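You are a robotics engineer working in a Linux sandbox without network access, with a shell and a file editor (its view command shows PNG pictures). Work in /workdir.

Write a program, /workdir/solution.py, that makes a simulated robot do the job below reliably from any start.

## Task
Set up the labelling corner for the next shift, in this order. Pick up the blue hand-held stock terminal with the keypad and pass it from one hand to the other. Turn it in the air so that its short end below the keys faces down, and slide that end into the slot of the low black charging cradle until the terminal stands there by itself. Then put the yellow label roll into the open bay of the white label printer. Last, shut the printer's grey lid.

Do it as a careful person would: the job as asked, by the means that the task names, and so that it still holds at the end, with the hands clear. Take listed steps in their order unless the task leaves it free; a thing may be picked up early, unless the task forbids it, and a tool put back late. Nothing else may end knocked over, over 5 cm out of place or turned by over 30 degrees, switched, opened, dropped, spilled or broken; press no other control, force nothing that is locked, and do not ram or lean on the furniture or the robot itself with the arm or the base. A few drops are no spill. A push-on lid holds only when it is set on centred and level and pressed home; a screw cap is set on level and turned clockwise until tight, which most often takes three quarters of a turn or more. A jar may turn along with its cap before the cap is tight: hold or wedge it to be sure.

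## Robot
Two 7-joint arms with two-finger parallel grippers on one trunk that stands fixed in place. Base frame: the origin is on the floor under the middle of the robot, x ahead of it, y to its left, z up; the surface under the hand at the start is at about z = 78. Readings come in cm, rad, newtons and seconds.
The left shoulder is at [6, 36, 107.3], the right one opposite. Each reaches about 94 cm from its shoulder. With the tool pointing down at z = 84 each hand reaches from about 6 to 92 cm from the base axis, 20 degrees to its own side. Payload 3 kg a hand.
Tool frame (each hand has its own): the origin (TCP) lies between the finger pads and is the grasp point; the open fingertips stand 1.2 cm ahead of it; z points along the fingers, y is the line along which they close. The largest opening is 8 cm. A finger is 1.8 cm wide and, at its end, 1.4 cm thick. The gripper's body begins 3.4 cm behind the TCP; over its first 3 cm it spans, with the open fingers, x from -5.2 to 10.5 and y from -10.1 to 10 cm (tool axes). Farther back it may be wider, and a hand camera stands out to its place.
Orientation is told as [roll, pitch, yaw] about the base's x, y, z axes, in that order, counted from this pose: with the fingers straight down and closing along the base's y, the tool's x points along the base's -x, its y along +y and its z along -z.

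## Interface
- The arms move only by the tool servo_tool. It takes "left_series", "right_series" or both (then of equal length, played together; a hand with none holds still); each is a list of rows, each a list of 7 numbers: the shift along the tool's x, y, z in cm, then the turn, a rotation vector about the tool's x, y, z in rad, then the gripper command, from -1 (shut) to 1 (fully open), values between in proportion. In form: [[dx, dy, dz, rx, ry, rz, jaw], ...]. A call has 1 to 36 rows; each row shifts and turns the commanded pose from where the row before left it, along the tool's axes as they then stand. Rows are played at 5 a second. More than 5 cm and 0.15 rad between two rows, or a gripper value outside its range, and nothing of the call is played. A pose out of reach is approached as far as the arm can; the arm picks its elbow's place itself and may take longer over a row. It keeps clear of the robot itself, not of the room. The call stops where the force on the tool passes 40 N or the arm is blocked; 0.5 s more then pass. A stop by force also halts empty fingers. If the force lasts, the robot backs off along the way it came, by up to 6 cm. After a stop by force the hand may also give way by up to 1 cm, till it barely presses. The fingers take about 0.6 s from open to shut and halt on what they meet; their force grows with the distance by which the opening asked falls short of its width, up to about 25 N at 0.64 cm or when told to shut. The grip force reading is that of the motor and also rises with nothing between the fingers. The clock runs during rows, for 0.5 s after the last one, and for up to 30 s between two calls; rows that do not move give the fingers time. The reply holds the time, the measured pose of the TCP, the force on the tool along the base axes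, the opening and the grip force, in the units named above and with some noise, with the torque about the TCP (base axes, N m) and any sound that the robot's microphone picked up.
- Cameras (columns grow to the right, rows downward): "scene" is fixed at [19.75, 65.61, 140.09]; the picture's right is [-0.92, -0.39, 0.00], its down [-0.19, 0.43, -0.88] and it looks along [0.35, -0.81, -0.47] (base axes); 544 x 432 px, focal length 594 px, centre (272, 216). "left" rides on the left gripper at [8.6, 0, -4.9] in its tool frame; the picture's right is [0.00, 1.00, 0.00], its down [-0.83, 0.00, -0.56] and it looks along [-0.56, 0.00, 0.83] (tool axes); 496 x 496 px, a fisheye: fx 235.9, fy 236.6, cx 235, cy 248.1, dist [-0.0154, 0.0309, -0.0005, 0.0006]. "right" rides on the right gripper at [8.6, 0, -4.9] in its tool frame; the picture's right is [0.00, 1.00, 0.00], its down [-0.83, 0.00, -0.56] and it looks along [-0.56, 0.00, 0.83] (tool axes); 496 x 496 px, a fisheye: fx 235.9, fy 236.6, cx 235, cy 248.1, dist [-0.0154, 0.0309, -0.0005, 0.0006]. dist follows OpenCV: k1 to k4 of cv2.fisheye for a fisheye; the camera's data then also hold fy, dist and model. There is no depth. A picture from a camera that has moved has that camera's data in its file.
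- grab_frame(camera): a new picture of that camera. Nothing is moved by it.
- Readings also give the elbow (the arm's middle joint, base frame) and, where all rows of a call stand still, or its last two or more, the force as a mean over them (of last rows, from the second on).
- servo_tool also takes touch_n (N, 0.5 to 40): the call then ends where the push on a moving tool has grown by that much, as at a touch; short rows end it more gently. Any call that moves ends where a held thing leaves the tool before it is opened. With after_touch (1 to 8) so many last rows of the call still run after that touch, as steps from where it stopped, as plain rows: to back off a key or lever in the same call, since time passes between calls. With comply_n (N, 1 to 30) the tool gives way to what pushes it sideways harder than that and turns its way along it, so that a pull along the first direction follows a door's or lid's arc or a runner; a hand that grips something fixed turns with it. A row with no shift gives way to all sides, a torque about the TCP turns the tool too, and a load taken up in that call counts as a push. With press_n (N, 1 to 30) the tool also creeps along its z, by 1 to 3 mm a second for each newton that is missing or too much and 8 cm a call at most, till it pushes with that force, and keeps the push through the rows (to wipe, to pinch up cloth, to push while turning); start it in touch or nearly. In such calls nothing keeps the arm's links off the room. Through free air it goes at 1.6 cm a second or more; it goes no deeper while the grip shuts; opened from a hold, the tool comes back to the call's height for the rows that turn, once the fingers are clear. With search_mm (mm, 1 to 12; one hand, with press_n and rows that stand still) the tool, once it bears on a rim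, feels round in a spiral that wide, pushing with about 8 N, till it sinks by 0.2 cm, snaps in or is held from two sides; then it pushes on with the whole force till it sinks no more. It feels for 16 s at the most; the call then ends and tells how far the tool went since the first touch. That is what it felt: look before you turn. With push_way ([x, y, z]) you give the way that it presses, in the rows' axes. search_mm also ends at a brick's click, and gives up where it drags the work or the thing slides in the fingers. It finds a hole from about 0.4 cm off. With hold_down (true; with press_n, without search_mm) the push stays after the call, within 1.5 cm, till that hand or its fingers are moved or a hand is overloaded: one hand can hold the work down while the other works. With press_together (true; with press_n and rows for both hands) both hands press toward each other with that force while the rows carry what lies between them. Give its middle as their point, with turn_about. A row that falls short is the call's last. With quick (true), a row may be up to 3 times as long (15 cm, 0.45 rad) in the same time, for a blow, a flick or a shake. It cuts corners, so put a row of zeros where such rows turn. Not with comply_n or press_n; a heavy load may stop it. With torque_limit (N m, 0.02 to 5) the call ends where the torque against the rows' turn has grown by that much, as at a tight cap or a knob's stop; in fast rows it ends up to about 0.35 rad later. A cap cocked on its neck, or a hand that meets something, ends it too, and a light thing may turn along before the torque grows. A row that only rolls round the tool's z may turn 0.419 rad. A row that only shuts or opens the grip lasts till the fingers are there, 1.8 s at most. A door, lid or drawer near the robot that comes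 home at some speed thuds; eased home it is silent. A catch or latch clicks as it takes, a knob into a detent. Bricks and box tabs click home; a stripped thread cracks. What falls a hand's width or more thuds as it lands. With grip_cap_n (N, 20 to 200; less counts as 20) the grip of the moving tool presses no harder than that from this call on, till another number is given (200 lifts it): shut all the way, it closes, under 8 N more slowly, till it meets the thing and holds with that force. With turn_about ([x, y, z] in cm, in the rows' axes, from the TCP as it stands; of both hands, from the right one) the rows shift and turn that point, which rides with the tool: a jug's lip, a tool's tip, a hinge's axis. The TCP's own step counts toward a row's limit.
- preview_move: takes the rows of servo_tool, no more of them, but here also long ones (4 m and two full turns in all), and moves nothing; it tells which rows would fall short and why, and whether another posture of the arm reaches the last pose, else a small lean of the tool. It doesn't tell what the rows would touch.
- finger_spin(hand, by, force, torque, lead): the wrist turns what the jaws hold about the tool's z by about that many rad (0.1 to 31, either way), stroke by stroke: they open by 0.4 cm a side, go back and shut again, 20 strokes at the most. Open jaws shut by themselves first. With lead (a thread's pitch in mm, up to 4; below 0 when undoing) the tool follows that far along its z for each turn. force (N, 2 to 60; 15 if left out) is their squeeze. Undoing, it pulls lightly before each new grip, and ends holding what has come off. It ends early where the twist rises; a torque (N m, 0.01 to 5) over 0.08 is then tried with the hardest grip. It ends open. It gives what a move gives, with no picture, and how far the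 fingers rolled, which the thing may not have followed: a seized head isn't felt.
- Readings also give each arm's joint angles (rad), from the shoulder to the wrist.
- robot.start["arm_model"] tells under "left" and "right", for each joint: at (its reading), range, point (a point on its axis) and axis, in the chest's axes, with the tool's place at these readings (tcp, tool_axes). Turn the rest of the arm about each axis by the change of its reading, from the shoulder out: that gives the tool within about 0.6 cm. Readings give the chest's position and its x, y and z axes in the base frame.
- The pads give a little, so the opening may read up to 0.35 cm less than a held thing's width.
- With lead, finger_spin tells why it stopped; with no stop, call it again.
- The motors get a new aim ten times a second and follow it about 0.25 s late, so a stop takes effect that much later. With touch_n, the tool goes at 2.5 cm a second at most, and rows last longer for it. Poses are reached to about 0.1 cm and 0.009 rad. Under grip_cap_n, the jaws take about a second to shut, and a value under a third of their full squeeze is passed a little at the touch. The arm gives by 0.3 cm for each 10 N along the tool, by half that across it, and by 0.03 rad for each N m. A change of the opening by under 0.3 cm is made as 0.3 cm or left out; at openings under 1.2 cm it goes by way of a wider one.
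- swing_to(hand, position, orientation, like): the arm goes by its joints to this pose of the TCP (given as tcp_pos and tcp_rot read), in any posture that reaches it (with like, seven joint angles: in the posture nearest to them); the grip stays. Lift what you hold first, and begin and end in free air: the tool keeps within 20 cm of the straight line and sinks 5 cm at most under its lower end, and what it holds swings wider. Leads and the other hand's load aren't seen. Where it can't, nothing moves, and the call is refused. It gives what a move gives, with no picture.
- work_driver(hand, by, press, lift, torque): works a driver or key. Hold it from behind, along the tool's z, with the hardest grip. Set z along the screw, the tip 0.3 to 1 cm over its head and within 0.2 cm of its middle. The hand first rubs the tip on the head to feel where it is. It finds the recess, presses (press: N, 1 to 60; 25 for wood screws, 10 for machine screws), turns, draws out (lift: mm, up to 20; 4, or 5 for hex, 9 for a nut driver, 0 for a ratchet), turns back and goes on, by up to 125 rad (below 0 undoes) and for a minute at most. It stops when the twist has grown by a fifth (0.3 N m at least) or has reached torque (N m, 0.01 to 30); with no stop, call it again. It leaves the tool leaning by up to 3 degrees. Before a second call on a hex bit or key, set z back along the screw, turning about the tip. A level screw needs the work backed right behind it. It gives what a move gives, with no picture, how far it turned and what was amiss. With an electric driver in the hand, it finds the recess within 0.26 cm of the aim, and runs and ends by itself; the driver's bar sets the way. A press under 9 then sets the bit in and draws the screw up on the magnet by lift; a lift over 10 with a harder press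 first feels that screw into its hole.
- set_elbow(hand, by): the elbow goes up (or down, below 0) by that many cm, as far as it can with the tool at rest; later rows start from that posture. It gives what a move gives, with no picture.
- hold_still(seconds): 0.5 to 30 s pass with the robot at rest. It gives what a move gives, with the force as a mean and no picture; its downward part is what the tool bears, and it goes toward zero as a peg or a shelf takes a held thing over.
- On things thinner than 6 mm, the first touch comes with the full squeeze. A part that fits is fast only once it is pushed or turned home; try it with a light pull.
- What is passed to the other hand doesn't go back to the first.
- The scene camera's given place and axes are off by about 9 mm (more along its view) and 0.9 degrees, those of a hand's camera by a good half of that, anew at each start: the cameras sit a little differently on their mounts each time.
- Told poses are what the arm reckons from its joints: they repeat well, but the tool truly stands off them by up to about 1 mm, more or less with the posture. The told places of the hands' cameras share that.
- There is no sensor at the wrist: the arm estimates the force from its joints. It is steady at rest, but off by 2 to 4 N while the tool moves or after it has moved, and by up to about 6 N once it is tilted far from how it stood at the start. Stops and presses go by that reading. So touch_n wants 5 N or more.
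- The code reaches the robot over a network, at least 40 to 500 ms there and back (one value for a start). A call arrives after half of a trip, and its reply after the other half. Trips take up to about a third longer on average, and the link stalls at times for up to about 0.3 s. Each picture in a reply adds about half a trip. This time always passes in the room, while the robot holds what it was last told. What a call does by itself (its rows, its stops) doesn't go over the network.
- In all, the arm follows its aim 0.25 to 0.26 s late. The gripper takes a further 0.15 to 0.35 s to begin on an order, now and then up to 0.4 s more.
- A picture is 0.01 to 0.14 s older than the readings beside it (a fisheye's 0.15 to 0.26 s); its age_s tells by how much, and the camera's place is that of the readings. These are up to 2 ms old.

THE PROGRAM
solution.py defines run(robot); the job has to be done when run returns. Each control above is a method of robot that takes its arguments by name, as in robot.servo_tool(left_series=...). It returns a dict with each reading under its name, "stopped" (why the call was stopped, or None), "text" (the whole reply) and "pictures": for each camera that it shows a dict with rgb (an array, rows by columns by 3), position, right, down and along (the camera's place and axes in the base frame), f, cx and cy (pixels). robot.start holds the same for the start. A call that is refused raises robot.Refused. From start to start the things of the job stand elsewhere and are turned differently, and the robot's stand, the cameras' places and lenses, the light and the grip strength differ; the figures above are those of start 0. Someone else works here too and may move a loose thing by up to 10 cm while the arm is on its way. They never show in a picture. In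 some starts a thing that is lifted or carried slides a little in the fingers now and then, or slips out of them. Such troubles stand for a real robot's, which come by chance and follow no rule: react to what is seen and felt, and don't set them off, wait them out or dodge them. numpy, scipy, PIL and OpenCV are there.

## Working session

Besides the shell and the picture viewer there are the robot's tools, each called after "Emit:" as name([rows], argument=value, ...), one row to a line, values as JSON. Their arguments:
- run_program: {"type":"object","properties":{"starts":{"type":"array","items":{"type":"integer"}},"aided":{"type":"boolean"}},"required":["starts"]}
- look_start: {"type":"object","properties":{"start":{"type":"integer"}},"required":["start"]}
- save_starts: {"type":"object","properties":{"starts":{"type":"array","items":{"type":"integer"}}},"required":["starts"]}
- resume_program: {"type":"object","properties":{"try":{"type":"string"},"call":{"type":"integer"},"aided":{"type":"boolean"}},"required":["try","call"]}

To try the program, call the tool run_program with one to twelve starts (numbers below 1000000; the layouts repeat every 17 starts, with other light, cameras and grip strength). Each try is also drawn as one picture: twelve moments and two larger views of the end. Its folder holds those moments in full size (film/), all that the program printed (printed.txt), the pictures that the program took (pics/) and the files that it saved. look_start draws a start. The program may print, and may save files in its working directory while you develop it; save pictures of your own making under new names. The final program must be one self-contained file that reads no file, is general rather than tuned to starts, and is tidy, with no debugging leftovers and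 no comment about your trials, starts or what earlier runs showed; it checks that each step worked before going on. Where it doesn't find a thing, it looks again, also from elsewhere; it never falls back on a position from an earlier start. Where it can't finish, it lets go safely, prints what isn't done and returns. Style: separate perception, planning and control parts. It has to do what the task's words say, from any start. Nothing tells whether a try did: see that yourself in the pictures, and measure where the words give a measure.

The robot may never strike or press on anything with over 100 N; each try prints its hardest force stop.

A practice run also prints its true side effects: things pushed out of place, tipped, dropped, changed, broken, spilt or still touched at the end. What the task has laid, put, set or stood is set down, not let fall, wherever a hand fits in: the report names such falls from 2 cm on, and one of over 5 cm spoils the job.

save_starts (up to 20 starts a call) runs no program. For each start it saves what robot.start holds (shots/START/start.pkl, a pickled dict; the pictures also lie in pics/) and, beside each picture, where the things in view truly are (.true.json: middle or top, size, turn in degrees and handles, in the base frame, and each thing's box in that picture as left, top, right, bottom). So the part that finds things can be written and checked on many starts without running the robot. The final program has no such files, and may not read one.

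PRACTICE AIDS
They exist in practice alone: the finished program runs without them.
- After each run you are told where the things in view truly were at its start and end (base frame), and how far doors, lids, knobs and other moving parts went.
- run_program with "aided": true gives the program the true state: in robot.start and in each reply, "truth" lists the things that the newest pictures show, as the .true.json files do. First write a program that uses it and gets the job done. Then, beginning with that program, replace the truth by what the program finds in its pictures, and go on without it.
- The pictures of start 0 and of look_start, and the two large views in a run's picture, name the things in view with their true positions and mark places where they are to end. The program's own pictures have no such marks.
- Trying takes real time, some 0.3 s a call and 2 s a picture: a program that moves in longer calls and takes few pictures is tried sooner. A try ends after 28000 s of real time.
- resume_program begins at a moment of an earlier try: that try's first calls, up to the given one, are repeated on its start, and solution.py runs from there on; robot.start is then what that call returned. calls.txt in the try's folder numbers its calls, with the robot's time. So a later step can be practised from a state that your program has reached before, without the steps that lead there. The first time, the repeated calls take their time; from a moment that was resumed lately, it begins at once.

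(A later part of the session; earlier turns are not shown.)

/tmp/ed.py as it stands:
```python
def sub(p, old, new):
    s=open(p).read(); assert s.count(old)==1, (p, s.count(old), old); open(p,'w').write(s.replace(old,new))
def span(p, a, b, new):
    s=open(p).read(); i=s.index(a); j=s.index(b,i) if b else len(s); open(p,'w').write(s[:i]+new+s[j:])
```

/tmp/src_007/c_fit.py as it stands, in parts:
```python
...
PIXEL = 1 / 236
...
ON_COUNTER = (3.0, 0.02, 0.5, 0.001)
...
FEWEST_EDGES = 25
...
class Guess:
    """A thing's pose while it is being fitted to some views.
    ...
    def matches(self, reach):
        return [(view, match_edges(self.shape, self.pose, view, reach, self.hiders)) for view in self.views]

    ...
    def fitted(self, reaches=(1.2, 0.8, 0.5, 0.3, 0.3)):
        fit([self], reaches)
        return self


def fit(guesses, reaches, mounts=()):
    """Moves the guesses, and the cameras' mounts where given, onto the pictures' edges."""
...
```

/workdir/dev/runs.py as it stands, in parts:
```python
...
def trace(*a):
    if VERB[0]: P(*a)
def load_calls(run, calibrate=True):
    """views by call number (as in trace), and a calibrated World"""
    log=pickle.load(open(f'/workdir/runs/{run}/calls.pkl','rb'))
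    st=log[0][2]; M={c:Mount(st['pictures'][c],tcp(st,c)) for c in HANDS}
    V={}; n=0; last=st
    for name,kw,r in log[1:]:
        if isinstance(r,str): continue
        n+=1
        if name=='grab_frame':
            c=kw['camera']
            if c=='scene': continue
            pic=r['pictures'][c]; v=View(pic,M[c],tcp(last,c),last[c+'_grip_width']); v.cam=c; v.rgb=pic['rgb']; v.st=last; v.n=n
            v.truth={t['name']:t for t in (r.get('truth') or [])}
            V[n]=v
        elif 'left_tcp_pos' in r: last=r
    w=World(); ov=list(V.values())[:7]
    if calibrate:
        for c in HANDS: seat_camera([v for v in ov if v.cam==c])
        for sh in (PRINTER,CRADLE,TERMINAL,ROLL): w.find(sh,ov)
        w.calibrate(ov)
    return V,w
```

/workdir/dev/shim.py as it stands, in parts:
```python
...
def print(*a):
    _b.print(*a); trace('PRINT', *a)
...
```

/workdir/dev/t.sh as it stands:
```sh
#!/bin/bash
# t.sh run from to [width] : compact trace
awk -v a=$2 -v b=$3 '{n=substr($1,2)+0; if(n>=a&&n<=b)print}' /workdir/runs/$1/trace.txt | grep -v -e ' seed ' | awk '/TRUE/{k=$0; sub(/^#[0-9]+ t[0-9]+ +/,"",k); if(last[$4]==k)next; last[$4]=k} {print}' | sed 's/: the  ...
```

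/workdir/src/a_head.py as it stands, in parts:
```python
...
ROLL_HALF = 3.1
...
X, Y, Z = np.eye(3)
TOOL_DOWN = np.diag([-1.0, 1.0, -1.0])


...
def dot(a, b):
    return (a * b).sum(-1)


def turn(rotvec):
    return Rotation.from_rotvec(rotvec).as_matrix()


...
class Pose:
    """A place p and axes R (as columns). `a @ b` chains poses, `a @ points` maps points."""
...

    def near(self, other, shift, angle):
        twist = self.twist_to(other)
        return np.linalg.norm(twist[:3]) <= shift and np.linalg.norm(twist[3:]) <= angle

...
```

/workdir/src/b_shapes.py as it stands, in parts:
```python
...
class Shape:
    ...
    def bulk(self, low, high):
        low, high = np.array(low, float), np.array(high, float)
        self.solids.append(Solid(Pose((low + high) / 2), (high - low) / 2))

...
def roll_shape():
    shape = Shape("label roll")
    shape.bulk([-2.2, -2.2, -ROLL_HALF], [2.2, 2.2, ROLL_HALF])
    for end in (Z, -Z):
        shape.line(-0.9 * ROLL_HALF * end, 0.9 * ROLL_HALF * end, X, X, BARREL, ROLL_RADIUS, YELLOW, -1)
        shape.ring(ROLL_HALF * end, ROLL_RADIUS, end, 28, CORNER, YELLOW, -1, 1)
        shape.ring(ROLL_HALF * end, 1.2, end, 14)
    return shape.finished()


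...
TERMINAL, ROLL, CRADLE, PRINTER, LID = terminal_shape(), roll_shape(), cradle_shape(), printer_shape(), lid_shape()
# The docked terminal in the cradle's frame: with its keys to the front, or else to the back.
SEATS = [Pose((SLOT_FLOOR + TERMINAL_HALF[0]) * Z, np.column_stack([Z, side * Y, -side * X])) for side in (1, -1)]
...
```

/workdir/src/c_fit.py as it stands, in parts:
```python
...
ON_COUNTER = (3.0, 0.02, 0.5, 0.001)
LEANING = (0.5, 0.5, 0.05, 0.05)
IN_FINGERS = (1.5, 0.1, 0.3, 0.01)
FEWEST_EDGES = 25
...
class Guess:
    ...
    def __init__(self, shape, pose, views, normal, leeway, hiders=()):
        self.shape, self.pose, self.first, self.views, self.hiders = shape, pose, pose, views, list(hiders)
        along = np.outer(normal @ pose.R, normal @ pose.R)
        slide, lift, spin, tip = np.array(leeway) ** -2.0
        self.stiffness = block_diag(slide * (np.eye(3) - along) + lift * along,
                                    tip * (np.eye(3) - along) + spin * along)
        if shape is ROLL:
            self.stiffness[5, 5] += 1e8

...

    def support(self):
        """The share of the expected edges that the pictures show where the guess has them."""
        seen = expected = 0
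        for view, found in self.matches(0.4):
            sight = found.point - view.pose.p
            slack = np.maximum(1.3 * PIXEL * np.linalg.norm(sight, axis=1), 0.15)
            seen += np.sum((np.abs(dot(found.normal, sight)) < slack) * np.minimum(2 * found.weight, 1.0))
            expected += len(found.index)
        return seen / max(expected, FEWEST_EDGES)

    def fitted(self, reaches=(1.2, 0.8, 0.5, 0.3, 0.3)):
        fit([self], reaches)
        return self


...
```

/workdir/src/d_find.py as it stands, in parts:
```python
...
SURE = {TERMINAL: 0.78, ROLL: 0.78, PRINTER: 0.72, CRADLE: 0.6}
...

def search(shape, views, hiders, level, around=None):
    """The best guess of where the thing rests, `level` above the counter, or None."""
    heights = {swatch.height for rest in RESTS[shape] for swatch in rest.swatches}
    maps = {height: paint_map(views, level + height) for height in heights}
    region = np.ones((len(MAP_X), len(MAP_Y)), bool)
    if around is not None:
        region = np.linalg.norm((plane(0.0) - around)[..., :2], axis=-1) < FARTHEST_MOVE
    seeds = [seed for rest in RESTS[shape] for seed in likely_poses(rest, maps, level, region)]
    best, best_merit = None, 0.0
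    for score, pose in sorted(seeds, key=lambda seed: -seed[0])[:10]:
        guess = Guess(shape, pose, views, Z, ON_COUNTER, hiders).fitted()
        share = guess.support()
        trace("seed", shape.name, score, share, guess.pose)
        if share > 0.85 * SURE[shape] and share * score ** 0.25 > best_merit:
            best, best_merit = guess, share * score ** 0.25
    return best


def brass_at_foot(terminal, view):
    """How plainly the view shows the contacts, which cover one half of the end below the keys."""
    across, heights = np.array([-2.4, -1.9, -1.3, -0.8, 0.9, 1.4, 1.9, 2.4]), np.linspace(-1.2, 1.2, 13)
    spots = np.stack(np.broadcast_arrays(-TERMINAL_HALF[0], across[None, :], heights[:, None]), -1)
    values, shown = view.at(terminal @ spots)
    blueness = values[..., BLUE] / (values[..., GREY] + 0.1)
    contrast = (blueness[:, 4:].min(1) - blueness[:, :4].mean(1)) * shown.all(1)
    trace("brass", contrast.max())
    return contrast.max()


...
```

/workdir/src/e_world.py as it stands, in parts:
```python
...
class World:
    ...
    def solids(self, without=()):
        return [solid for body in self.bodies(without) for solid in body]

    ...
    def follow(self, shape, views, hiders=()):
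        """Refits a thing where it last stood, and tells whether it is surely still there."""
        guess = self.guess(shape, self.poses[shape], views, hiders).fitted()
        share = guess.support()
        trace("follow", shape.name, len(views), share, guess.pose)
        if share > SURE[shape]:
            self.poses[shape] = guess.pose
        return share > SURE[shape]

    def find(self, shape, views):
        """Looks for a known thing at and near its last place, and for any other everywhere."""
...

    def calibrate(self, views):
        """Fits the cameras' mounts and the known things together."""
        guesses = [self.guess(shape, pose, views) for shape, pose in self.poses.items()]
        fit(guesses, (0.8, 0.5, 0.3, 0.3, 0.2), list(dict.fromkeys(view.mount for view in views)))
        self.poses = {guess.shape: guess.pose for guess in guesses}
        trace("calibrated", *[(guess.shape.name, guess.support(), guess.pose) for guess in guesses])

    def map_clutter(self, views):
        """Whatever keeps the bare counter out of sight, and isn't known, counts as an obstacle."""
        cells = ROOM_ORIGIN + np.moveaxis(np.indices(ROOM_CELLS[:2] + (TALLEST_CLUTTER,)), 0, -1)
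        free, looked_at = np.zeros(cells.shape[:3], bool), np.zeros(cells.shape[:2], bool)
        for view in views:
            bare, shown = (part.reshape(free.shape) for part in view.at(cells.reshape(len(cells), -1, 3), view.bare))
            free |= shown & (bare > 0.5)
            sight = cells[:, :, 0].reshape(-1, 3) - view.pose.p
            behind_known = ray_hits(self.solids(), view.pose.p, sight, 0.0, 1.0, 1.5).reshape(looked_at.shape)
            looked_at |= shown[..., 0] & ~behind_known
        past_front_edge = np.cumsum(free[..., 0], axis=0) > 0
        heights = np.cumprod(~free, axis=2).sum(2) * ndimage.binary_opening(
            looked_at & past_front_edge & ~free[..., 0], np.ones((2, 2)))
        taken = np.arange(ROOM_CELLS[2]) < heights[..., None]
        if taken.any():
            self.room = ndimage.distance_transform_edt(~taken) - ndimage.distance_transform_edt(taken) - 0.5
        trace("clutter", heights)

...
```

```bash
cd /workdir; ls runs | tail -30; cat dev/data.py | head -60; dev/t.sh 011_start7 18 90 190
```

```text
003_start0
004_start0
005_start1
005_start11
005_start13
005_start14
005_start2
005_start7
006_start0
007_start13
007_start15
007_start2
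007_start5
008_start13
008_start15
008_start8
009_start8
010_start11
010_start4
010_start8
011_start1
011_start10
011_start12
011_start13
011_start14
011_start16
011_start3
011_start6
011_start7
011_start9
import sys,pickle,glob,os
sys.path.insert(0,'/workdir/dev')
src=''.join(open(f).read() for f in sorted(glob.glob('/workdir/src/[a-z]_*.py')))
exec(compile(src,'solution','exec'),globals())
import json
np.set_printoptions(precision=2,suppress=True,linewidth=200)
def tcp(st,c): return Pose(st[c+'_tcp_pos'],tool_axes(*st[c+'_tcp_rot'][::-1]))
def load(run,cams=('left','right'),settled=None):
    M={}; out=[]
    settled=settled if settled is not None else not run.startswith(('003','004','005'))
    for e in pickle.load(open(f'/workdir/runs/{run}/log.pkl','rb')):
        c=e['cam']
        if c not in cams: continue
        st=e['st']; pic=e['reply']['pictures'][c]
        tool=tcp(st,c)
        if c not in M: M[c]=Mount(pic,tool)
        if not settled:
            M[c].told=Pose([8.6,0,-4.9],np.array([[0,1,0],[-0.8265,0,-0.563],[-0.563,0,0.8265]]).T)
            cam=Mount(pic,Pose()).told; tool=cam@M[c].told.inverse()
        v=View(pic,M[c],tool,st[c+'_grip_width']); v.cam=c; v.rgb=pic['rgb']; v.tag=e['tag']; v.st=st
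        v.truth={t['name']:t for t in (e['reply'].get('truth') or [])}
        out.append(v)
    return out
def load_start(s):
    st=pickle.load(open(f'/workdir/shots/{s}/start.pkl','rb')); out=[]
    T={t['name']:t for f in glob.glob(f'/workdir/shots/{s}/pics/*.true.json') for t in json.load(open(f))['things']}
    for c in ('left','right'):
        p=st['pictures'][c]; v=View(p,Mount(p,tcp(st,c)),tcp(st,c),st[c+'_grip_width']); v.cam=c; v.rgb=p['rgb']; v.truth=T; out.append(v)
    return out
def true_poses(views):
    T={}
    for v in views: T.update(v.truth)
    yaw=lambda n:turn(np.radians(T[n]['yaw']+90)*Z)
    pr=Pose([T['printer lid']['pivot'][0]-5.55,T['printer lid']['pivot'][1],78])
    return dict(printer=pr,cradle=Pose([*T['charging cradle']['centre'][:2],78],yaw('charging cradle')) if 'charging cradle' in T else pr.shifted([5.25,16,0]),terminal=Pose(T['stock terminal']['centre'],yaw('stock terminal')),roll=Pose(T['label roll']['centre']))
def draw(v,guesses,k=2,own=False):
    im=cv2.resize(np.clip(255*(v.rgb[...,::-1]/255.)**(1/1.4),0,255).astype(np.uint8),None,fx=k,fy=k,interpolation=cv2.INTER_CUBIC)
    for sh,po,hid in [(g.shape,g.pose,g.hiders) for g in guesses]+[(v.gripper,v.tool,[])]*own:
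        m=match_edges(sh,po,v,0.3,hid); s=m.point-v.pose.p
        if not len(s): continue
        uv=v.pixels(s)[0]; e=np.abs(dot(m.normal,unit(s)))/PIXEL
        for u,w,ee in zip(uv,m.weight,e):
            cv2.circle(im,tuple(np.round(((u+0.5)*k-0.5)*16).astype(int).tolist()),16,(255,0,255) if w==0 else (0,255,0) if ee<1.3 else (0,0,255),-1,cv2.LINE_AA,4)
    return im
def tile(ims,cols):
    h=max(i.shape[0] for i in ims); w=max(i.shape[1] for i in ims)
    ims=[cv2.copyMakeBorder(i,0,h-i.shape[0],0,w-i.shape[1],0) for i in ims]
    while len(ims)%cols: ims.append(np.zeros_like(ims[0]))
    return np.vstack([np.hstack(ims[i:i+cols]) for i in range(0,len(ims),cols)])
#18 t26 TRUE stock terminal [49.8, 3.0, 79.2] -90.00 90
#18 t26 TRUE label roll [44.6, -10.3, 81.1] -57.00 0
#18 t26 play right 9 <52.00 -14.00 104.00|0 15.0 60.0> err [ 0.07 0.03 -0.04] w 7.99 F [ 0. -0.8 0.2] 
#21 t31 play right 12 <57.00 -2.00 104.00|0 5.0 -25.0> err [ 0.02 -0.03 -0.08] w 7.99 F [ 0.9 -2. 0.6] 
#23 t32 calibrated (printer 0.97 <74.69 -1.01 77.93|0.0 0 -0.2>) (terminal 0.99 <49.61 3.02 79.20|0.0 0.0 180.0>)
#23 t32 clutter [..]
#24 t45 play right 6 <37.36 3.03 100.00|0 10.0 0> err [-0. -0.08 -0.14] w 7.99 F [ 0.1 -1. 0. ] 
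#26 t46 brass -0.03
#27 t49 play right 10 <70.98 -0.22 100.00|0.0 10.0 0.0> err [-0.06 0.05 -0.04] w 7.99 F [-0.9 -1.3 0.2] 
#29 t51 brass 0.03
#30 t51 preview right <50.81 3.02 79.70|0.0 0.0 180.0> ok
#31 t57 play right 26 <50.81 3.02 89.70|0.0 0.0 180.0> err [ 0.03 0.09 -0.02] w 7.99 F [-0.4 -0.8 0.4] 
#33 t59 follow terminal 1 1.00 <49.55 2.92 79.19|0 0 0>
#33 t59 follow label roll 1 0.98 <44.50 -10.45 81.10|0 0.0 0>
#34 t60 play right 2 <50.75 2.92 83.19|0.0 0.0 180.0> err [ 0.02 -0.02 0.01] w 7.99 F [-0.2 -0.8 -0.2] 
#36 t62 follow terminal 1 0.96 <49.43 2.90 79.20|0 0 0>
#37 t63 play right 1 <50.63 2.90 82.90|0.0 0.0 180.0> err [-0.02 0.02 -0.08] w 7.99 F [ 0.4 -0.8 -0.8] 
#38 t65 play right 4 <50.63 2.90 79.70|0.0 0.0 180.0> {'touch_n': 8.0} err [-0.01 0.06 0.01] w 7.99 F [ 0.4 -1. 1. ] 
#39 t67 TRUE stock terminal [49.8, 2.9, 79.2] -90.00 90
#39 t67 play right 4 <50.62 2.96 79.71|0.1 0.0 180.0> err [ 0.06 -0.05 0.03] w 7.01 F [ 0.5 -0.1 0.7] 
#41 t68 in hand terminal 1 0.95 [ 0.17 0. -0.02 0. -0.01 0. ]
#42 t70 TRUE stock terminal [49.7, 2.9, 85.2] -90.00 90
#42 t70 play right 3 <50.68 2.91 85.74|-0.5 0.2 179.9> err [-0.01 -0.01 -0.01] w 7.01 F [ 0.4 -1. -2.6] 
#43 t72 TRUE stock terminal [49.8, 2.9, 85.2] -90.00 90
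#43 t72 play left 4 <43.88 36.04 111.90|-0.1 -0.2 -19.9> err [ 0.01 -0.08 0.02] w 5.40 F [0.6 0.2 0.8] 
#44 t72 preview right <34.00 -1.44 88.85|0.0 -25.4 90.0> ok
#45 t77 TRUE stock terminal [34.0, -0.4, 88.7] -179.00 116
#45 t77 play right 17 <34.00 -1.44 88.85|0.0 -25.4 90.0> err [-0.03 0. 0.01] w 7.01 F [ 1.9 -1.1 -2.6] 
#46 t77 preview left <34.00 4.67 91.18|65.0 0.0 180.0> ok
#47 t78 TRUE stock terminal [33.9, -0.4, 88.6] -180.00 116
#48 t78 in hand terminal 1 0.84 [-0.41 0. -0.01 0. 0. 0. ]
#49 t85 TRUE stock terminal [34.0, -0.4, 88.7] -180.00 116
#49 t85 play left 25 <33.92 12.41 94.73|65.0 0.3 179.9> err [ 0.14 -0.08 0.03] w 5.40 F [-3.8 -0.8 4.5] 
#50 t86 TRUE stock terminal [33.9, -0.4, 88.7] -180.00 116
#51 t86 in hand terminal 1 0.91 [ 0. 0. -0.01 0. 0. 0. ]
#52 t88 TRUE stock terminal [34.0, -0.4, 88.7] -180.00 116
#52 t88 play left 2 <33.93 8.42 92.95|64.9 0.2 179.9> err [-0.04 0.08 0.02] w 5.40 F [-3.9 -2.4 1.5] 
#53 t89 TRUE stock terminal [33.9, -0.4, 88.7] -180.00 116
#54 t89 in hand terminal 1 0.91 [-0. 0. -0. 0. 0. 0.]
#55 t92 TRUE stock terminal [34.0, -0.4, 88.7] -180.00 115
#55 t92 play left 7 <33.92 4.25 91.01|64.8 0.2 179.9> {'touch_n': 8.0} err [ 0.03 0.02 -0.06] w 5.40 F [-2.7 -1.4 3. ] 
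#56 t94 TRUE stock terminal [34.0, -0.4, 88.7] -180.00 116
#56 t94 play left 4 <33.95 4.27 90.95|64.8 0.2 -179.9> err [ 0. 0.02 -0.02] w 2.40 F [-2.8 -1.9 2.7] click
#57 t96 TRUE stock terminal [33.9, -0.4, 88.6] 180.00 116
#57 t96 play right 4 <33.92 -1.47 88.82|-0.2 -25.3 90.0> err [ 0.1 0.02 -0.04] w 7.99 F [ 1.5 -1.7 0.4] 
#58 t98 play right 4 <33.98 -4.86 96.01|-0.4 -25.3 90.3> err [-0.09 -0.01 -0.02] w 7.99 F [ 0.7 -2. -1.1] 
#59 t101 play right 10 <42.00 -28.00 112.00|0.0 0.0 20.0> err [ 0.13 -0.07 -0.04] w 7.99 F [ 0. -0.9 -1. ] 
#60 t101 preview left <79.75 14.97 92.67|0.0 0 -89.3> ok
#61 t107 TRUE stock terminal [65.2, 15.9, 79.8] -128.00 93
#61 t107 play left 25 <57.75 14.71 95.16|0.0 0 -89.3> err [-0.06 -0.07 0.11] w 0.00 F [-1.1 0.5 0.5] stopped in row 25 (left hand): the held thing left the tool; the commanded thud
#61 t107 PRINT Setback: the terminal slipped out of the left hand; trying again.
#62 t108 TRUE stock terminal [65.3, 16.2, 79.4] -123.00 90
#62 t108 play left 2 <57.69 14.66 99.27|0.0 -0.3 -89.7> err [-0.02 -0.02 0.01] w 0.00 F [ 0.3 0.7 -1.1] 
#63 t110 play left 2 <57.67 14.64 103.00|0.0 -0.3 -89.7> err [ 0.02 0.01 -0.01] w 0.00 F [-0.6 -0.2 -1.2] 
#64 t112 play left 10 <44.00 36.00 112.00|0.0 0.0 -20.0> err [-0.03 0.01 0.04] w 0.00 F [ 1.5 0.5 -0.7] 
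#65 t115 play left 9 <63.75 14.78 105.96|0 -17.0 0.7> err [-0.04 -0.15 0.06] w 0.00 F [-0.2 0.3 1.3] 
#67 t116 docked? 0.16 [0.08 0.39 0.24 0.01 0.04 0. ]
#67 t116 docked? 0.14 [ 0.18 0.75 0.07 0. -0. -0.01]
#67 t116 follow cradle 1 0.89 <79.77 14.97 77.97|0 0 0.2>
#68 t118 play left 5 <52.00 24.00 108.00|0.0 -8.0 -15.0> err [-0.02 0.05 -0.05] w 0.00 F [ 0.1 -0.3 0. ] 
#70 t120 docked? 0.14 [-0.02 0.27 -0.02 -0. 0. -0. ]
#70 t120 docked? 0.10 [ 0. -0.19 0.08 0. 0. 0. ]
#70 t120 follow cradle 1 0.77 <79.67 15.01 77.97|0 0 -0.4>
#71 t122 play left 4 <52.03 24.04 107.96|0.2 -8.1 -15.1> err [0. 0. 0.] w 7.99 F [-0.4 -0.6 -0.2] 
#72 t124 play left 5 <55.69 10.64 103.00|0 6.0 10.0> err [-0.07 -0.07 -0.05] w 7.99 F [-1.1 0.1 -0.9] 
#75 t127 play left 3 <59.69 18.64 103.00|0 6.0 -10.0> err [-0.01 0.03 0.06] w 7.99 F [-0.8 0.3 -0.2] 
#78 t132 play left 5 <74.36 10.76 100.00|0 10.0 0> err [-0.06 -0.06 -0.01] w 7.99 F [-0.4 1.6 -1.2] 
#80 t134 brass -0.05
#81 t137 play left 11 <56.38 27.10 100.00|0.0 10.0 0.0> err [-0.04 -0.04 0.09] w 7.99 F [ 1.7 1.2 -0.3] 
#83 t138 brass -0.02
#84 t138 preview left <69.16 13.63 80.20|0 10.0 -33.6> ok
#85 t138 preview left <80.67 15.00 92.12|180.0 80.0 -0.4> left hand would fall short: row 4, 5, 6, 7 (row 4: joint 7 at its end (1 is at the shoulder); short by 3.4 cm and 0.803 rad; no clea
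#86 t138 preview left <78.67 15.02 92.12|-180.0 80.0 179.6> left hand would fall short: row 2, 3, 5 (row 2: joint 2, 5 at its end (1 is at the shoulder); short by 0.5 cm and 0.07 rad; anothe
#87 t138 preview left <69.16 13.63 79.70|0 10.0 -33.6> ok
#88 t138 preview left <80.17 15.01 92.12|180.0 80.0 -0.4> left hand would fall short: row 4, 5, 6, 7 (row 4: joint 7 at its end (1 is at the shoulder); short by 3.3 cm and 0.768 rad; no clea
#89 t138 preview left <79.17 15.01 92.12|-180.0 80.0 179.6> left hand would fall short: row 2, 3, 5 (row 2: joint 2, 5 at its end (1 is at the shoulder); short by 0.5 cm and 0.07 rad; anothe
#90 t138 preview left <69.16 13.63 79.90|0 10.0 -33.6> ok
```

```bash
cd /workdir; dev/t.sh 011_start7 91 175 200 | grep -v -e 'preview.*ok$' | cut -c1-200 | head -70
```

```text
#91 t138 TRUE stock terminal [65.3, 16.2, 79.4] -123.00 90
#91 t138 TRUE label roll [44.6, -10.3, 81.1] -57.00 0
#91 t138 preview left <80.37 15.00 92.12|180.0 80.0 -0.4> left hand would fall short: row 4, 5, 6, 7 (row 4: joint 7 at its end (1 is at the shoulder); short by 3.4 cm and 0.785 rad; no clear posture 
#92 t138 preview left <78.97 15.01 92.12|-180.0 80.0 179.6> left hand would fall short: row 2, 3, 5 (row 2: joint 2, 5 at its end (1 is at the shoulder); short by 0.5 cm and 0.07 rad; another posture 
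#95 t145 play left 12 <69.91 13.13 89.70|0 20.0 -33.6> err [-0.03 -0.04 -0.09] w 7.99 F [-0.6 0.5 -2.6] 
#97 t147 follow terminal 1 0.98 <65.33 16.21 79.21|0.0 0 146.6>
#98 t148 play left 2 <69.92 13.18 83.21|0 20.0 -33.4> err [-0.02 0.06 1.01] w 7.99 F [ 0.1 0.6 -0.9] stopped in row 2 (left hand): the force on the tool passed its limit at 40 
#98 t148 PRINT Setback: the left hand didn't get where it should; trying again.
#99 t150 play left 2 <71.07 12.50 87.97|-0.4 20.2 -33.7> err [ 0.01 -0.02 -0. ] w 7.99 F [ 1.1 0.7 -1.3] 
#100 t152 play left 5 <71.08 12.48 103.00|-0.2 20.3 -33.6> err [-0.04 0.03 0.07] w 7.99 F [ 1.3 0.9 -1.7] 
#101 t155 play left 11 <44.00 36.00 112.00|0.0 0.0 -20.0> err [ 0.07 0.01 -0.11] w 7.99 F [ 0.5 1. -0.6] 
#102 t157 play left 9 <63.67 15.13 105.96|0 -17.0 -0.4> err [-0.11 -0.04 0.05] w 7.99 F [-0.2 1.5 0.6] 
#104 t159 docked? 0.12 [-0.06 -0.09 0.1 -0.01 0.01 -0.01]
#104 t159 docked? 0.16 [ 0.35 0.77 0.19 -0. -0.01 -0. ]
#104 t159 follow cradle 1 0.92 <79.72 15.01 77.97|0 0 -0.1>
#105 t161 play left 5 <52.00 24.00 108.00|0.0 -8.0 -15.0> err [-0.02 -0.01 -0.03] w 7.99 F [ 0.5 0.7 -1.4] 
#107 t162 docked? 0.16 [ 0.25 -0.44 0.18 -0.01 -0. 0.01]
#107 t162 docked? 0.22 [ 0.06 -0.07 -0.02 -0. 0.01 0.01]
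#107 t162 follow cradle 1 0.77 <79.65 15.03 77.97|0 0 -0.3>
#108 t165 play left 6 <56.35 27.10 100.00|0.0 10.0 0.0> err [ 0.04 -0.02 0.01] w 7.99 F [-1.1 0.2 -0.2] 
#110 t166 brass -0.04
#111 t169 play left 11 <74.39 10.83 100.00|0.0 10.0 0.0> err [-0.01 0.07 -0.03] w 7.99 F [-0.2 -0.2 0.5] 
#113 t171 brass -0.04
#115 t171 preview left <80.64 15.03 92.12|180.0 80.0 -0.4> left hand would fall short: row 2, 3, 4, 5, 6, 7 (row 2: the arm is stretched; short by 2.8 cm and 0.541 rad; no clear posture reaches the la
#116 t171 preview left <78.64 15.04 92.12|-180.0 80.0 179.7> left hand would fall short: row 2, 3, 5 (row 2: joint 2, 5 at its end (1 is at the shoulder); short by 0.6 cm and 0.052 rad; another postur
#118 t171 preview left <80.34 15.03 92.12|180.0 80.0 -0.4> left hand would fall short: row 2, 3, 4, 5, 6, 7 (row 2: the arm is stretched; short by 2.7 cm and 0.524 rad; no clear posture reaches the la
#119 t171 preview left <78.94 15.04 92.12|-180.0 80.0 179.7> left hand would fall short: row 2, 3, 5 (row 2: joint 2, 5 at its end (1 is at the shoulder); short by 0.6 cm and 0.052 rad; another postur
#121 t171 preview left <80.14 15.03 92.12|180.0 80.0 -0.4> left hand would fall short: row 2, 3, 4, 5, 6, 7 (row 2: the arm is stretched; short by 2.8 cm and 0.524 rad; no clear posture reaches the la
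#122 t171 preview left <79.14 15.04 92.12|-180.0 80.0 179.7> left hand would fall short: row 2, 3, 5 (row 2: joint 2, 5 at its end (1 is at the shoulder); short by 0.6 cm and 0.052 rad; another postur
#124 t171 preview left <80.64 15.03 93.02|180.0 80.0 -0.4> left hand would fall short: row 2, 3, 4, 5, 6, 7 (row 2: the arm is stretched; short by 2.7 cm and 0.541 rad; no clear posture reaches the la
#125 t171 preview left <78.64 15.04 93.02|-180.0 80.0 179.7> left hand would fall short: row 2, 3, 5 (row 2: joint 2, 5 at its end (1 is at the shoulder); short by 0.5 cm and 0.052 rad; another postur
#127 t171 preview left <80.64 15.03 92.12|0.0 -70.0 179.7> left hand would fall short: row 2, 3, 4, 5, 6, 7 (row 2: the arm is stretched; short by 1.9 cm and 0.384 rad; no clear posture reaches the la
#129 t183 play left 34 <61.49 18.75 90.21|0.0 20.0 146.6> err [-0.06 -0.04 0.03] w 7.99 F [-0.6 0.1 2.9] 
#131 t185 follow terminal 1 0.98 <65.36 16.11 79.22|0 0.0 -33.6>
#132 t186 play left 2 <61.53 18.66 83.72|0.0 20.0 146.4> err [ 0. -0.01 -0.03] w 7.99 F [-1.5 -0.5 1.5] 
#134 t188 follow terminal 1 0.86 <65.41 16.05 79.24|0 0.0 -33.5>
#135 t189 play left 1 <61.58 18.59 83.44|0.0 20.0 146.5> err [0. 0.05 0.12] w 7.99 F [-0.7 -0.5 2.2] 
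#136 t191 play left 5 <61.58 18.59 80.24|0.0 20.0 146.5> {'touch_n': 8.0} err [-0.02 -0.07 -0.03] w 7.99 F [0. 0.6 2.7] 
#137 t193 TRUE stock terminal [65.3, 16.1, 79.3] -123.00 90
#137 t193 play left 4 <61.56 18.52 80.21|-0.2 19.7 146.0> err [-0.01 0.01 0.01] w 7.01 F [0. 0.8 2.8] 
#139 t194 in hand terminal 1 1.00 [ 0.13 0. -0.31 0. -0.01 0. ]
#140 t196 TRUE stock terminal [65.3, 16.2, 85.2] -123.00 90
#140 t196 play left 3 <61.55 18.53 86.22|-0.2 19.7 146.1> err [ 0.01 0.06 -0.09] w 7.01 F [-0.3 0.3 -1.6] 
#141 t196 TRUE stock terminal [65.3, 16.2, 85.3] -123.00 90
#141 t196 preview left <80.39 15.03 91.97|0.0 -70.7 179.7> left hand would fall short: row 3, 4, 5 (row 3: the arm is stretched; short by 17.7 cm and 0.0 rad; no clear posture reaches the last pose fr
#143 t205 TRUE stock terminal [57.8, 15.0, 100.7] 94.00 5
#143 t205 play left 36 <57.06 15.29 105.13|-10.8 -69.1 13.7> err [-0.16 0.05 0.01] w 7.01 F [-0.3 0.4 0. ] 
#144 t207 TRUE stock terminal [57.8, 15.0, 90.0] 89.00 1
#144 t207 play left 6 <56.89 15.17 94.47|0 -70.8 -0.3> err [-0.03 -0.1 0. ] w 7.01 F [-1.8 1.1 1.7] 
#145 t208 TRUE stock terminal [57.8, 15.0, 90.0] 90.00 1
#146 t208 in hand terminal 1 0.95 [ 0.09 0. 0.02 0. -0.01 0. ]
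#147 t211 TRUE stock terminal [75.7, 15.0, 94.0] 90.00 2
#147 t211 play left 9 <74.84 15.06 98.38|0 -71.3 -0.3> err [-0.06 0.08 0.09] w 7.01 F [-2.5 0.6 1.3] 
#149 t212 in hand terminal 1 0.95 [-0.04 0. -0.02 0. 0.01 0. ]
#150 t215 TRUE stock terminal [79.0, 15.0, 92.3] 89.00 0
#150 t215 play left 6 <78.08 15.04 96.82|0 -71.0 -0.3> err [ 0.02 -0.1 -0.02] w 7.01 F [-2.3 1.6 -0.3] 
#151 t216 TRUE stock terminal [79.0, 15.0, 92.3] 89.00 1
#152 t216 in hand terminal 1 0.95 [-0.09 0. -0.03 0. 0. 0. ]
#153 t220 TRUE stock terminal [79.9, 15.1, 87.6] 90.00 0
#153 t220 play left 13 <78.92 15.04 91.21|0 -70.9 -0.3> {'touch_n': 8.0} err [0.1 0.06 0.9 ] w 6.98 F [-2.2 0.9 2.4] stopped in row 13 (left hand)
#154 t221 TRUE stock terminal [79.8, 15.1, 87.6] 90.00 0
#155 t221 in hand terminal 1 0.95 [ 0.33 0. 0.03 0. -0.04 0. ]
#156 t224 TRUE stock terminal [79.9, 15.1, 87.6] 90.00 0
#156 t224 play left 4 <78.94 15.10 92.09|0.0 -71.1 -0.1> err [0. 0. 0.] w 7.99 F [-1.7 1.1 2.9] 
#157 t226 play left 8 <73.26 15.11 94.03|0.0 -71.1 -0.1> err [-0.05 0.04 -0.03] w 7.99 F [-0.3 0.3 2.1] 
#158 t227 play left 2 <73.21 15.15 98.00|0.0 -71.1 -0.1> err [ 0.01 -0.08 0.03] w 7.99 F [-2.1 1.3 1.4] 
#159 t230 play left 10 <63.64 15.13 105.96|0 -17.0 -0.3> err [ 4.02 -0.03 -1.54] w 7.99 F [-0.7 0.2 2.4] 
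#159 t230 PRINT Setback: the left hand fell short of where it should go; trying again.
#160 t231 play left 10 <44.00 36.00 112.00|0.0 0 -20.0> err [ 22.72 -20.12 -7.24] w 7.99 F [0.5 1.7 3.1] 
#161 t232 play left 3 <63.64 15.13 105.96|0 -17.0 -0.3> err [ 3.11 0.75 -1.2 ] w 7.99 F [0.4 1.3 2.6] 
```

```bash
cd /workdir; cp -r src /tmp/src_v11; cat > /tmp/e1.py <<'EOF'
exec(open('/tmp/ed.py').read())
sub('src/b_shapes.py','''    shape.bulk([-2.2, -2.2, -ROLL_HALF], [2.2, 2.2, ROLL_HALF])
''','''    for x, y in ((2.86, 1.18), (2.2, 2.2), (1.18, 2.86)):
        shape.bulk([-x, -y, -ROLL_HALF], [x, y, ROLL_HALF])
''')
sub('src/a_head.py','''TOOL_DOWN = np.diag([-1.0, 1.0, -1.0])
''','''TOOL_DOWN = np.diag([-1.0, 1.0, -1.0])
''')
sub('src/a_head.py','''    def near(self, other, shift, angle):''','''    def flipped(self, axis):
        """Turned half round one of its own axes."""
        return self @ Pose(R=turn(np.pi * axis))

    def near(self, other, shift, angle):''')
p='src/c_fit.py'
sub(p,'''LEANING = (0.5, 0.5, 0.05, 0.05)
''','''PROPPED = (3.0, 1.5, 0.5, 0.3)
SEATED = (0.5, 0.5, 0.05, 0.05)
''')
sub(p,'''        self.shape, self.pose, self.first, self.views, self.hiders = shape, pose, pose, views, list(hiders)
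''','''        self.shape, self.pose, self.first, self.views, self.hiders = shape, pose, pose, views, list(hiders)
        self.normal = normal
''')
span(p,'''    def support(self):''','''    def fitted(self''','''    def rival(self, pose, leeway):
        return Guess(self.shape, pose, self.views, self.normal, leeway, self.hiders)

    def tally(self):
        """How many edges the pictures show where the guess has them, and how many they should."""
        seen = expected = 0
        for view, found in self.matches(0.4):
            sight = found.point - view.pose.p
            slack = np.maximum(1.3 * PIXEL * np.linalg.norm(sight, axis=1), 0.15)
            seen += np.sum((np.abs(dot(found.normal, sight)) < slack) * np.minimum(2 * found.weight, 1.0))
            expected += len(found.index)
        return seen, expected

    def support(self):
        seen, expected = self.tally()
        return seen / max(expected, FEWEST_EDGES)

    def evidence(self):
        """The edges that speak for the guess, less those that speak against it."""
        seen, expected = self.tally()
        return 2 * seen - expected

''')
p='src/d_find.py'
sub(p,'''def search(shape, views, hiders, level, around=None):
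    """The best guess of where the thing rests, `level` above the counter, or None."""
''','''def reconsidered(guess):
    """Checks whether a loose thing lies propped up, and which way round the terminal's keys have it."""
    if guess.shape in (TERMINAL, ROLL) and guess.support() < 0.88:
        propped = guess.rival(guess.pose, PROPPED).fitted()
        if propped.support() > guess.support() + 0.1:
            guess = propped
    if guess.shape is TERMINAL:
        rival = max((guess.rival(guess.pose.flipped(axis), ON_COUNTER).fitted((0.5, 0.3)) for axis in (X, Y, Z)),
                    key=Guess.evidence)
        trace("flip?", guess.evidence(), rival.evidence(), rival.pose)
        if rival.evidence() > guess.evidence() + 12:
            guess = rival
    return guess


def search(shape, views, hiders, level, around=None):
    """The best guess of where the thing rests, `level` above the counter, or None."""
''')
span(p,'''    best, best_merit = None, 0.0
    for score, pose in sorted(seeds''','''def brass_at_foot''','''    best, best_merit = None, 0.0
    for score, pose in sorted(seeds, key=lambda seed: -seed[0])[:10]:
        guess = Guess(shape, pose, views, Z, ON_COUNTER, hiders).fitted()
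        if not flat_only:
            guess = reconsidered(guess)
        share = guess.support()
        trace("seed", shape.name, score, share, guess.pose)
        if share > 0.85 * SURE[shape] and share * score ** 0.25 > best_merit:
            best, best_merit = guess, share * score ** 0.25
    return best


''')
sub(p,'def search(shape, views, hiders, level, around=None):','def search(shape, views, hiders, level=0.0, around=None, flat_only=False):')
p='src/e_world.py'
sub(p,'''        guess = self.guess(shape, self.poses[shape], views, hiders).fitted()
''','''        guess = reconsidered(self.guess(shape, self.poses[shape], views, hiders).fitted())
''')
span(p,'''    def calibrate(self, views):''','''    def map_clutter''','''    def calibrate(self, views):
        """Fits the cameras' mounts together with the things that already show plainly."""
        for shape in THINGS:
            guess = search(shape, views, self.solids([shape]), flat_only=True)
            if guess:
                self.poses[shape] = guess.pose
        if self.poses:
            guesses = [self.guess(shape, pose, views) for shape, pose in self.poses.items()]
            fit(guesses, (0.8, 0.5, 0.3, 0.3, 0.2), list(dict.fromkeys(view.mount for view in views)))
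            self.poses = {guess.shape: guess.pose for guess in guesses}
            trace("calibrated", *[(guess.shape.name, guess.support(), guess.pose) for guess in guesses])

''')
s=open(p).read().replace('LEANING','SEATED'); open(p,'w').write(s)
sub('src/b_shapes.py','''# The docked terminal in''','''THINGS = (PRINTER, CRADLE, TERMINAL, ROLL)
# The docked terminal in''')
sub('dev/runs.py','''        for sh in (PRINTER,CRADLE,TERMINAL,ROLL): w.find(sh,ov)
        w.calibrate(ov)
''','''        w.calibrate(ov)
        for sh in THINGS: w.find(sh,ov)
''')
EOF
python /tmp/e1.py; cat > /tmp/t1.py <<'EOF'
exec(open('/workdir/dev/runs.py').read())
import time
from multiprocessing import Pool
def one(run):
    t=time.process_time(); V,w=load_calls(run); ov=list(V.values())[:7]
    T={}
    for v in ov: T.update(v.truth)
    out=[run,'%.1fs'%(time.process_time()-t)]
    for sh,n in ((TERMINAL,'stock terminal'),(ROLL,'label roll'),(CRADLE,'charging cradle'),(PRINTER,None)):
        if sh not in w.poses: out.append(sh.name+' MISSING'); continue
        g=w.guess(sh,w.poses[sh],ov)
        out+= [w.poses[sh], g.support()] if sh is TERMINAL else [g.support(), w.poses[sh].p[2]]
        if n in T: out.append((w.poses[sh].p-T[n]['centre'])[:2])
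    return ' '.join(map(_fmt,out))
runs=[os.path.basename(r) for r in sorted(glob.glob('/workdir/runs/0*')) if os.path.exists(r+'/calls.pkl') and os.path.basename(r)[:3] in('007','008','010','011')]
with Pool(os.cpu_count()) as p:
    for l in p.map(one,runs): print(l)
EOF
nproc; OMP_NUM_THREADS=1 python /tmp/t1.py
```

```text
2
007_start13 10.2s <49.69 8.00 79.23|-0.0 -0.0 -0.2> 0.96 [-0.11  0.  ] 0.95 81.12 [-0.05 -0.09] 0.73 77.96 [-0.12 -0.11] 0.95 77.97
007_start15 8.6s <49.69 7.99 79.28|-0.0 -0.0 0.1> 0.96 [-0.11 -0.01] 0.95 81.16 [-0.01  0.02] 0.77 77.98 [-0.05 -0.02] 0.96 78.06
007_start2 8.3s <44.67 2.93 79.16|-0.0 -0.0 -0.0> 0.97 [-0.13 -0.07] 0.96 81.08 [-0.12 -0.07] 0.82 77.90 [-0.04 -0.08] 0.97 77.91
007_start5 8.7s <44.67 2.96 79.22|0.0 -0.0 0.1> 0.96 [-0.03 -0.04] 0.98 81.11 [-0.07 -0.08] 0.77 77.95 [-0.11  0.01] 0.96 77.97
008_start13 10.5s <49.72 8.01 79.21|0.0 0.0 -0.2> 0.96 [-0.08  0.01] 0.95 81.11 [-0.01 -0.09] 0.74 77.96 [-0.07 -0.08] 0.96 77.97
008_start15 9.5s <49.70 8.01 79.30|-0.0 -0.0 0.1> 0.96 [-0.1   0.01] 0.96 81.14 [0.02 0.05] 0.76 77.99 [-0.1   0.01] 0.95 78.04
008_start8 9.0s <44.69 -1.94 79.14|-0.0 0.0 0.0> 0.96 [-0.01  0.06] 0.96 81.08 [-0.05  0.08] 0.83 77.91 [-0.08  0.01] 0.97 77.88
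010_start11 8.5s <44.68 3.01 79.35|-0.0 -0.0 0.0> 0.96 [-0.12  0.01] 0.97 81.18 [-0.04  0.02] 0.78 78.03 [-0.05 -0.07] 0.96 78.14
010_start4 9.0s <44.72 3.01 79.12|-0.0 -0.0 -0.1> 0.96 [0.02 0.01] 0.98 81.07 [0.   0.01] 0.78 77.91 [-0.   -0.07] 0.96 77.92
010_start8 8.8s <44.69 -1.93 79.13|-0.0 -0.0 -0.1> 0.97 [-0.01  0.07] 0.96 81.06 [-0.08  0.07] 0.81 77.92 [-0.06 -0.  ] 0.97 77.90
011_start1 9.0s <44.70 3.01 79.23|-0.0 -0.0 -0.1> 0.96 [-0.1   0.01] 0.97 81.11 [-0.09 -0.03] 0.80 77.94 [ 0.01 -0.08] 0.96 77.96
011_start10 9.1s <44.70 3.02 79.18|0.0 -0.0 -0.0> 0.97 [-0.    0.02] 0.96 81.09 [-0.03  0.02] 0.79 77.94 [-0.04 -0.03] 0.96 77.95
011_start12 14.7s <44.68 2.97 79.20|0.0 -0.0 -0.1> 0.96 [-0.12 -0.03] 0.97 81.08 [-0.01 -0.03] 0.79 77.94 [-0.09 -0.03] 0.96 77.93
011_start13 10.3s <49.72 8.00 79.22|-0.0 -0.0 -0.2> 0.96 [-0.08 -0.  ] 0.96 81.10 [-0.02 -0.09] 0.73 77.96 [-0.07 -0.1 ] 0.96 77.96
011_start14 8.8s <44.71 2.97 79.24|-0.0 -0.0 -0.0> 0.97 [ 0.01 -0.03] 0.97 81.15 [-0.02 -0.06] 0.79 77.97 [ 0.  -0.1] 0.96 78.01
011_start16 8.7s <44.69 3.03 79.20|-0.0 -0.0 0.0> 0.96 [-0.01  0.03] 0.95 81.08 [-0.02  0.02] 0.79 77.91 [-0.07  0.  ] 0.96 77.89
011_start3 8.9s <44.69 2.96 79.25|-0.0 -0.0 -0.1> 0.97 [-0.11 -0.04] 0.97 81.14 [-0.03 -0.04] 0.82 77.97 [-0.03 -0.09] 0.95 77.99
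011_start6 8.7s <44.69 3.03 79.27|-0.0 -0.0 -0.0> 0.95 [-0.11  0.03] 0.96 81.13 [-0.07  0.04] 0.76 77.93 [-0.   -0.04] 0.97 77.99
011_start7 10.2s <49.60 3.03 79.18|-0.0 -0.0 -0.1> 0.93 [-0.2   0.03] 0.91 81.10 [-0.12  0.01] 0.67 77.97 [-0.25 -0.03] 0.97 77.93
011_start9 7.9s <44.76 3.01 79.24|-0.0 -0.0 -0.0> 0.96 [0.06 0.01] 0.94 81.14 [ 0.05 -0.  ] 0.78 77.97 [ 0.04 -0.05] 0.96 78.03
```

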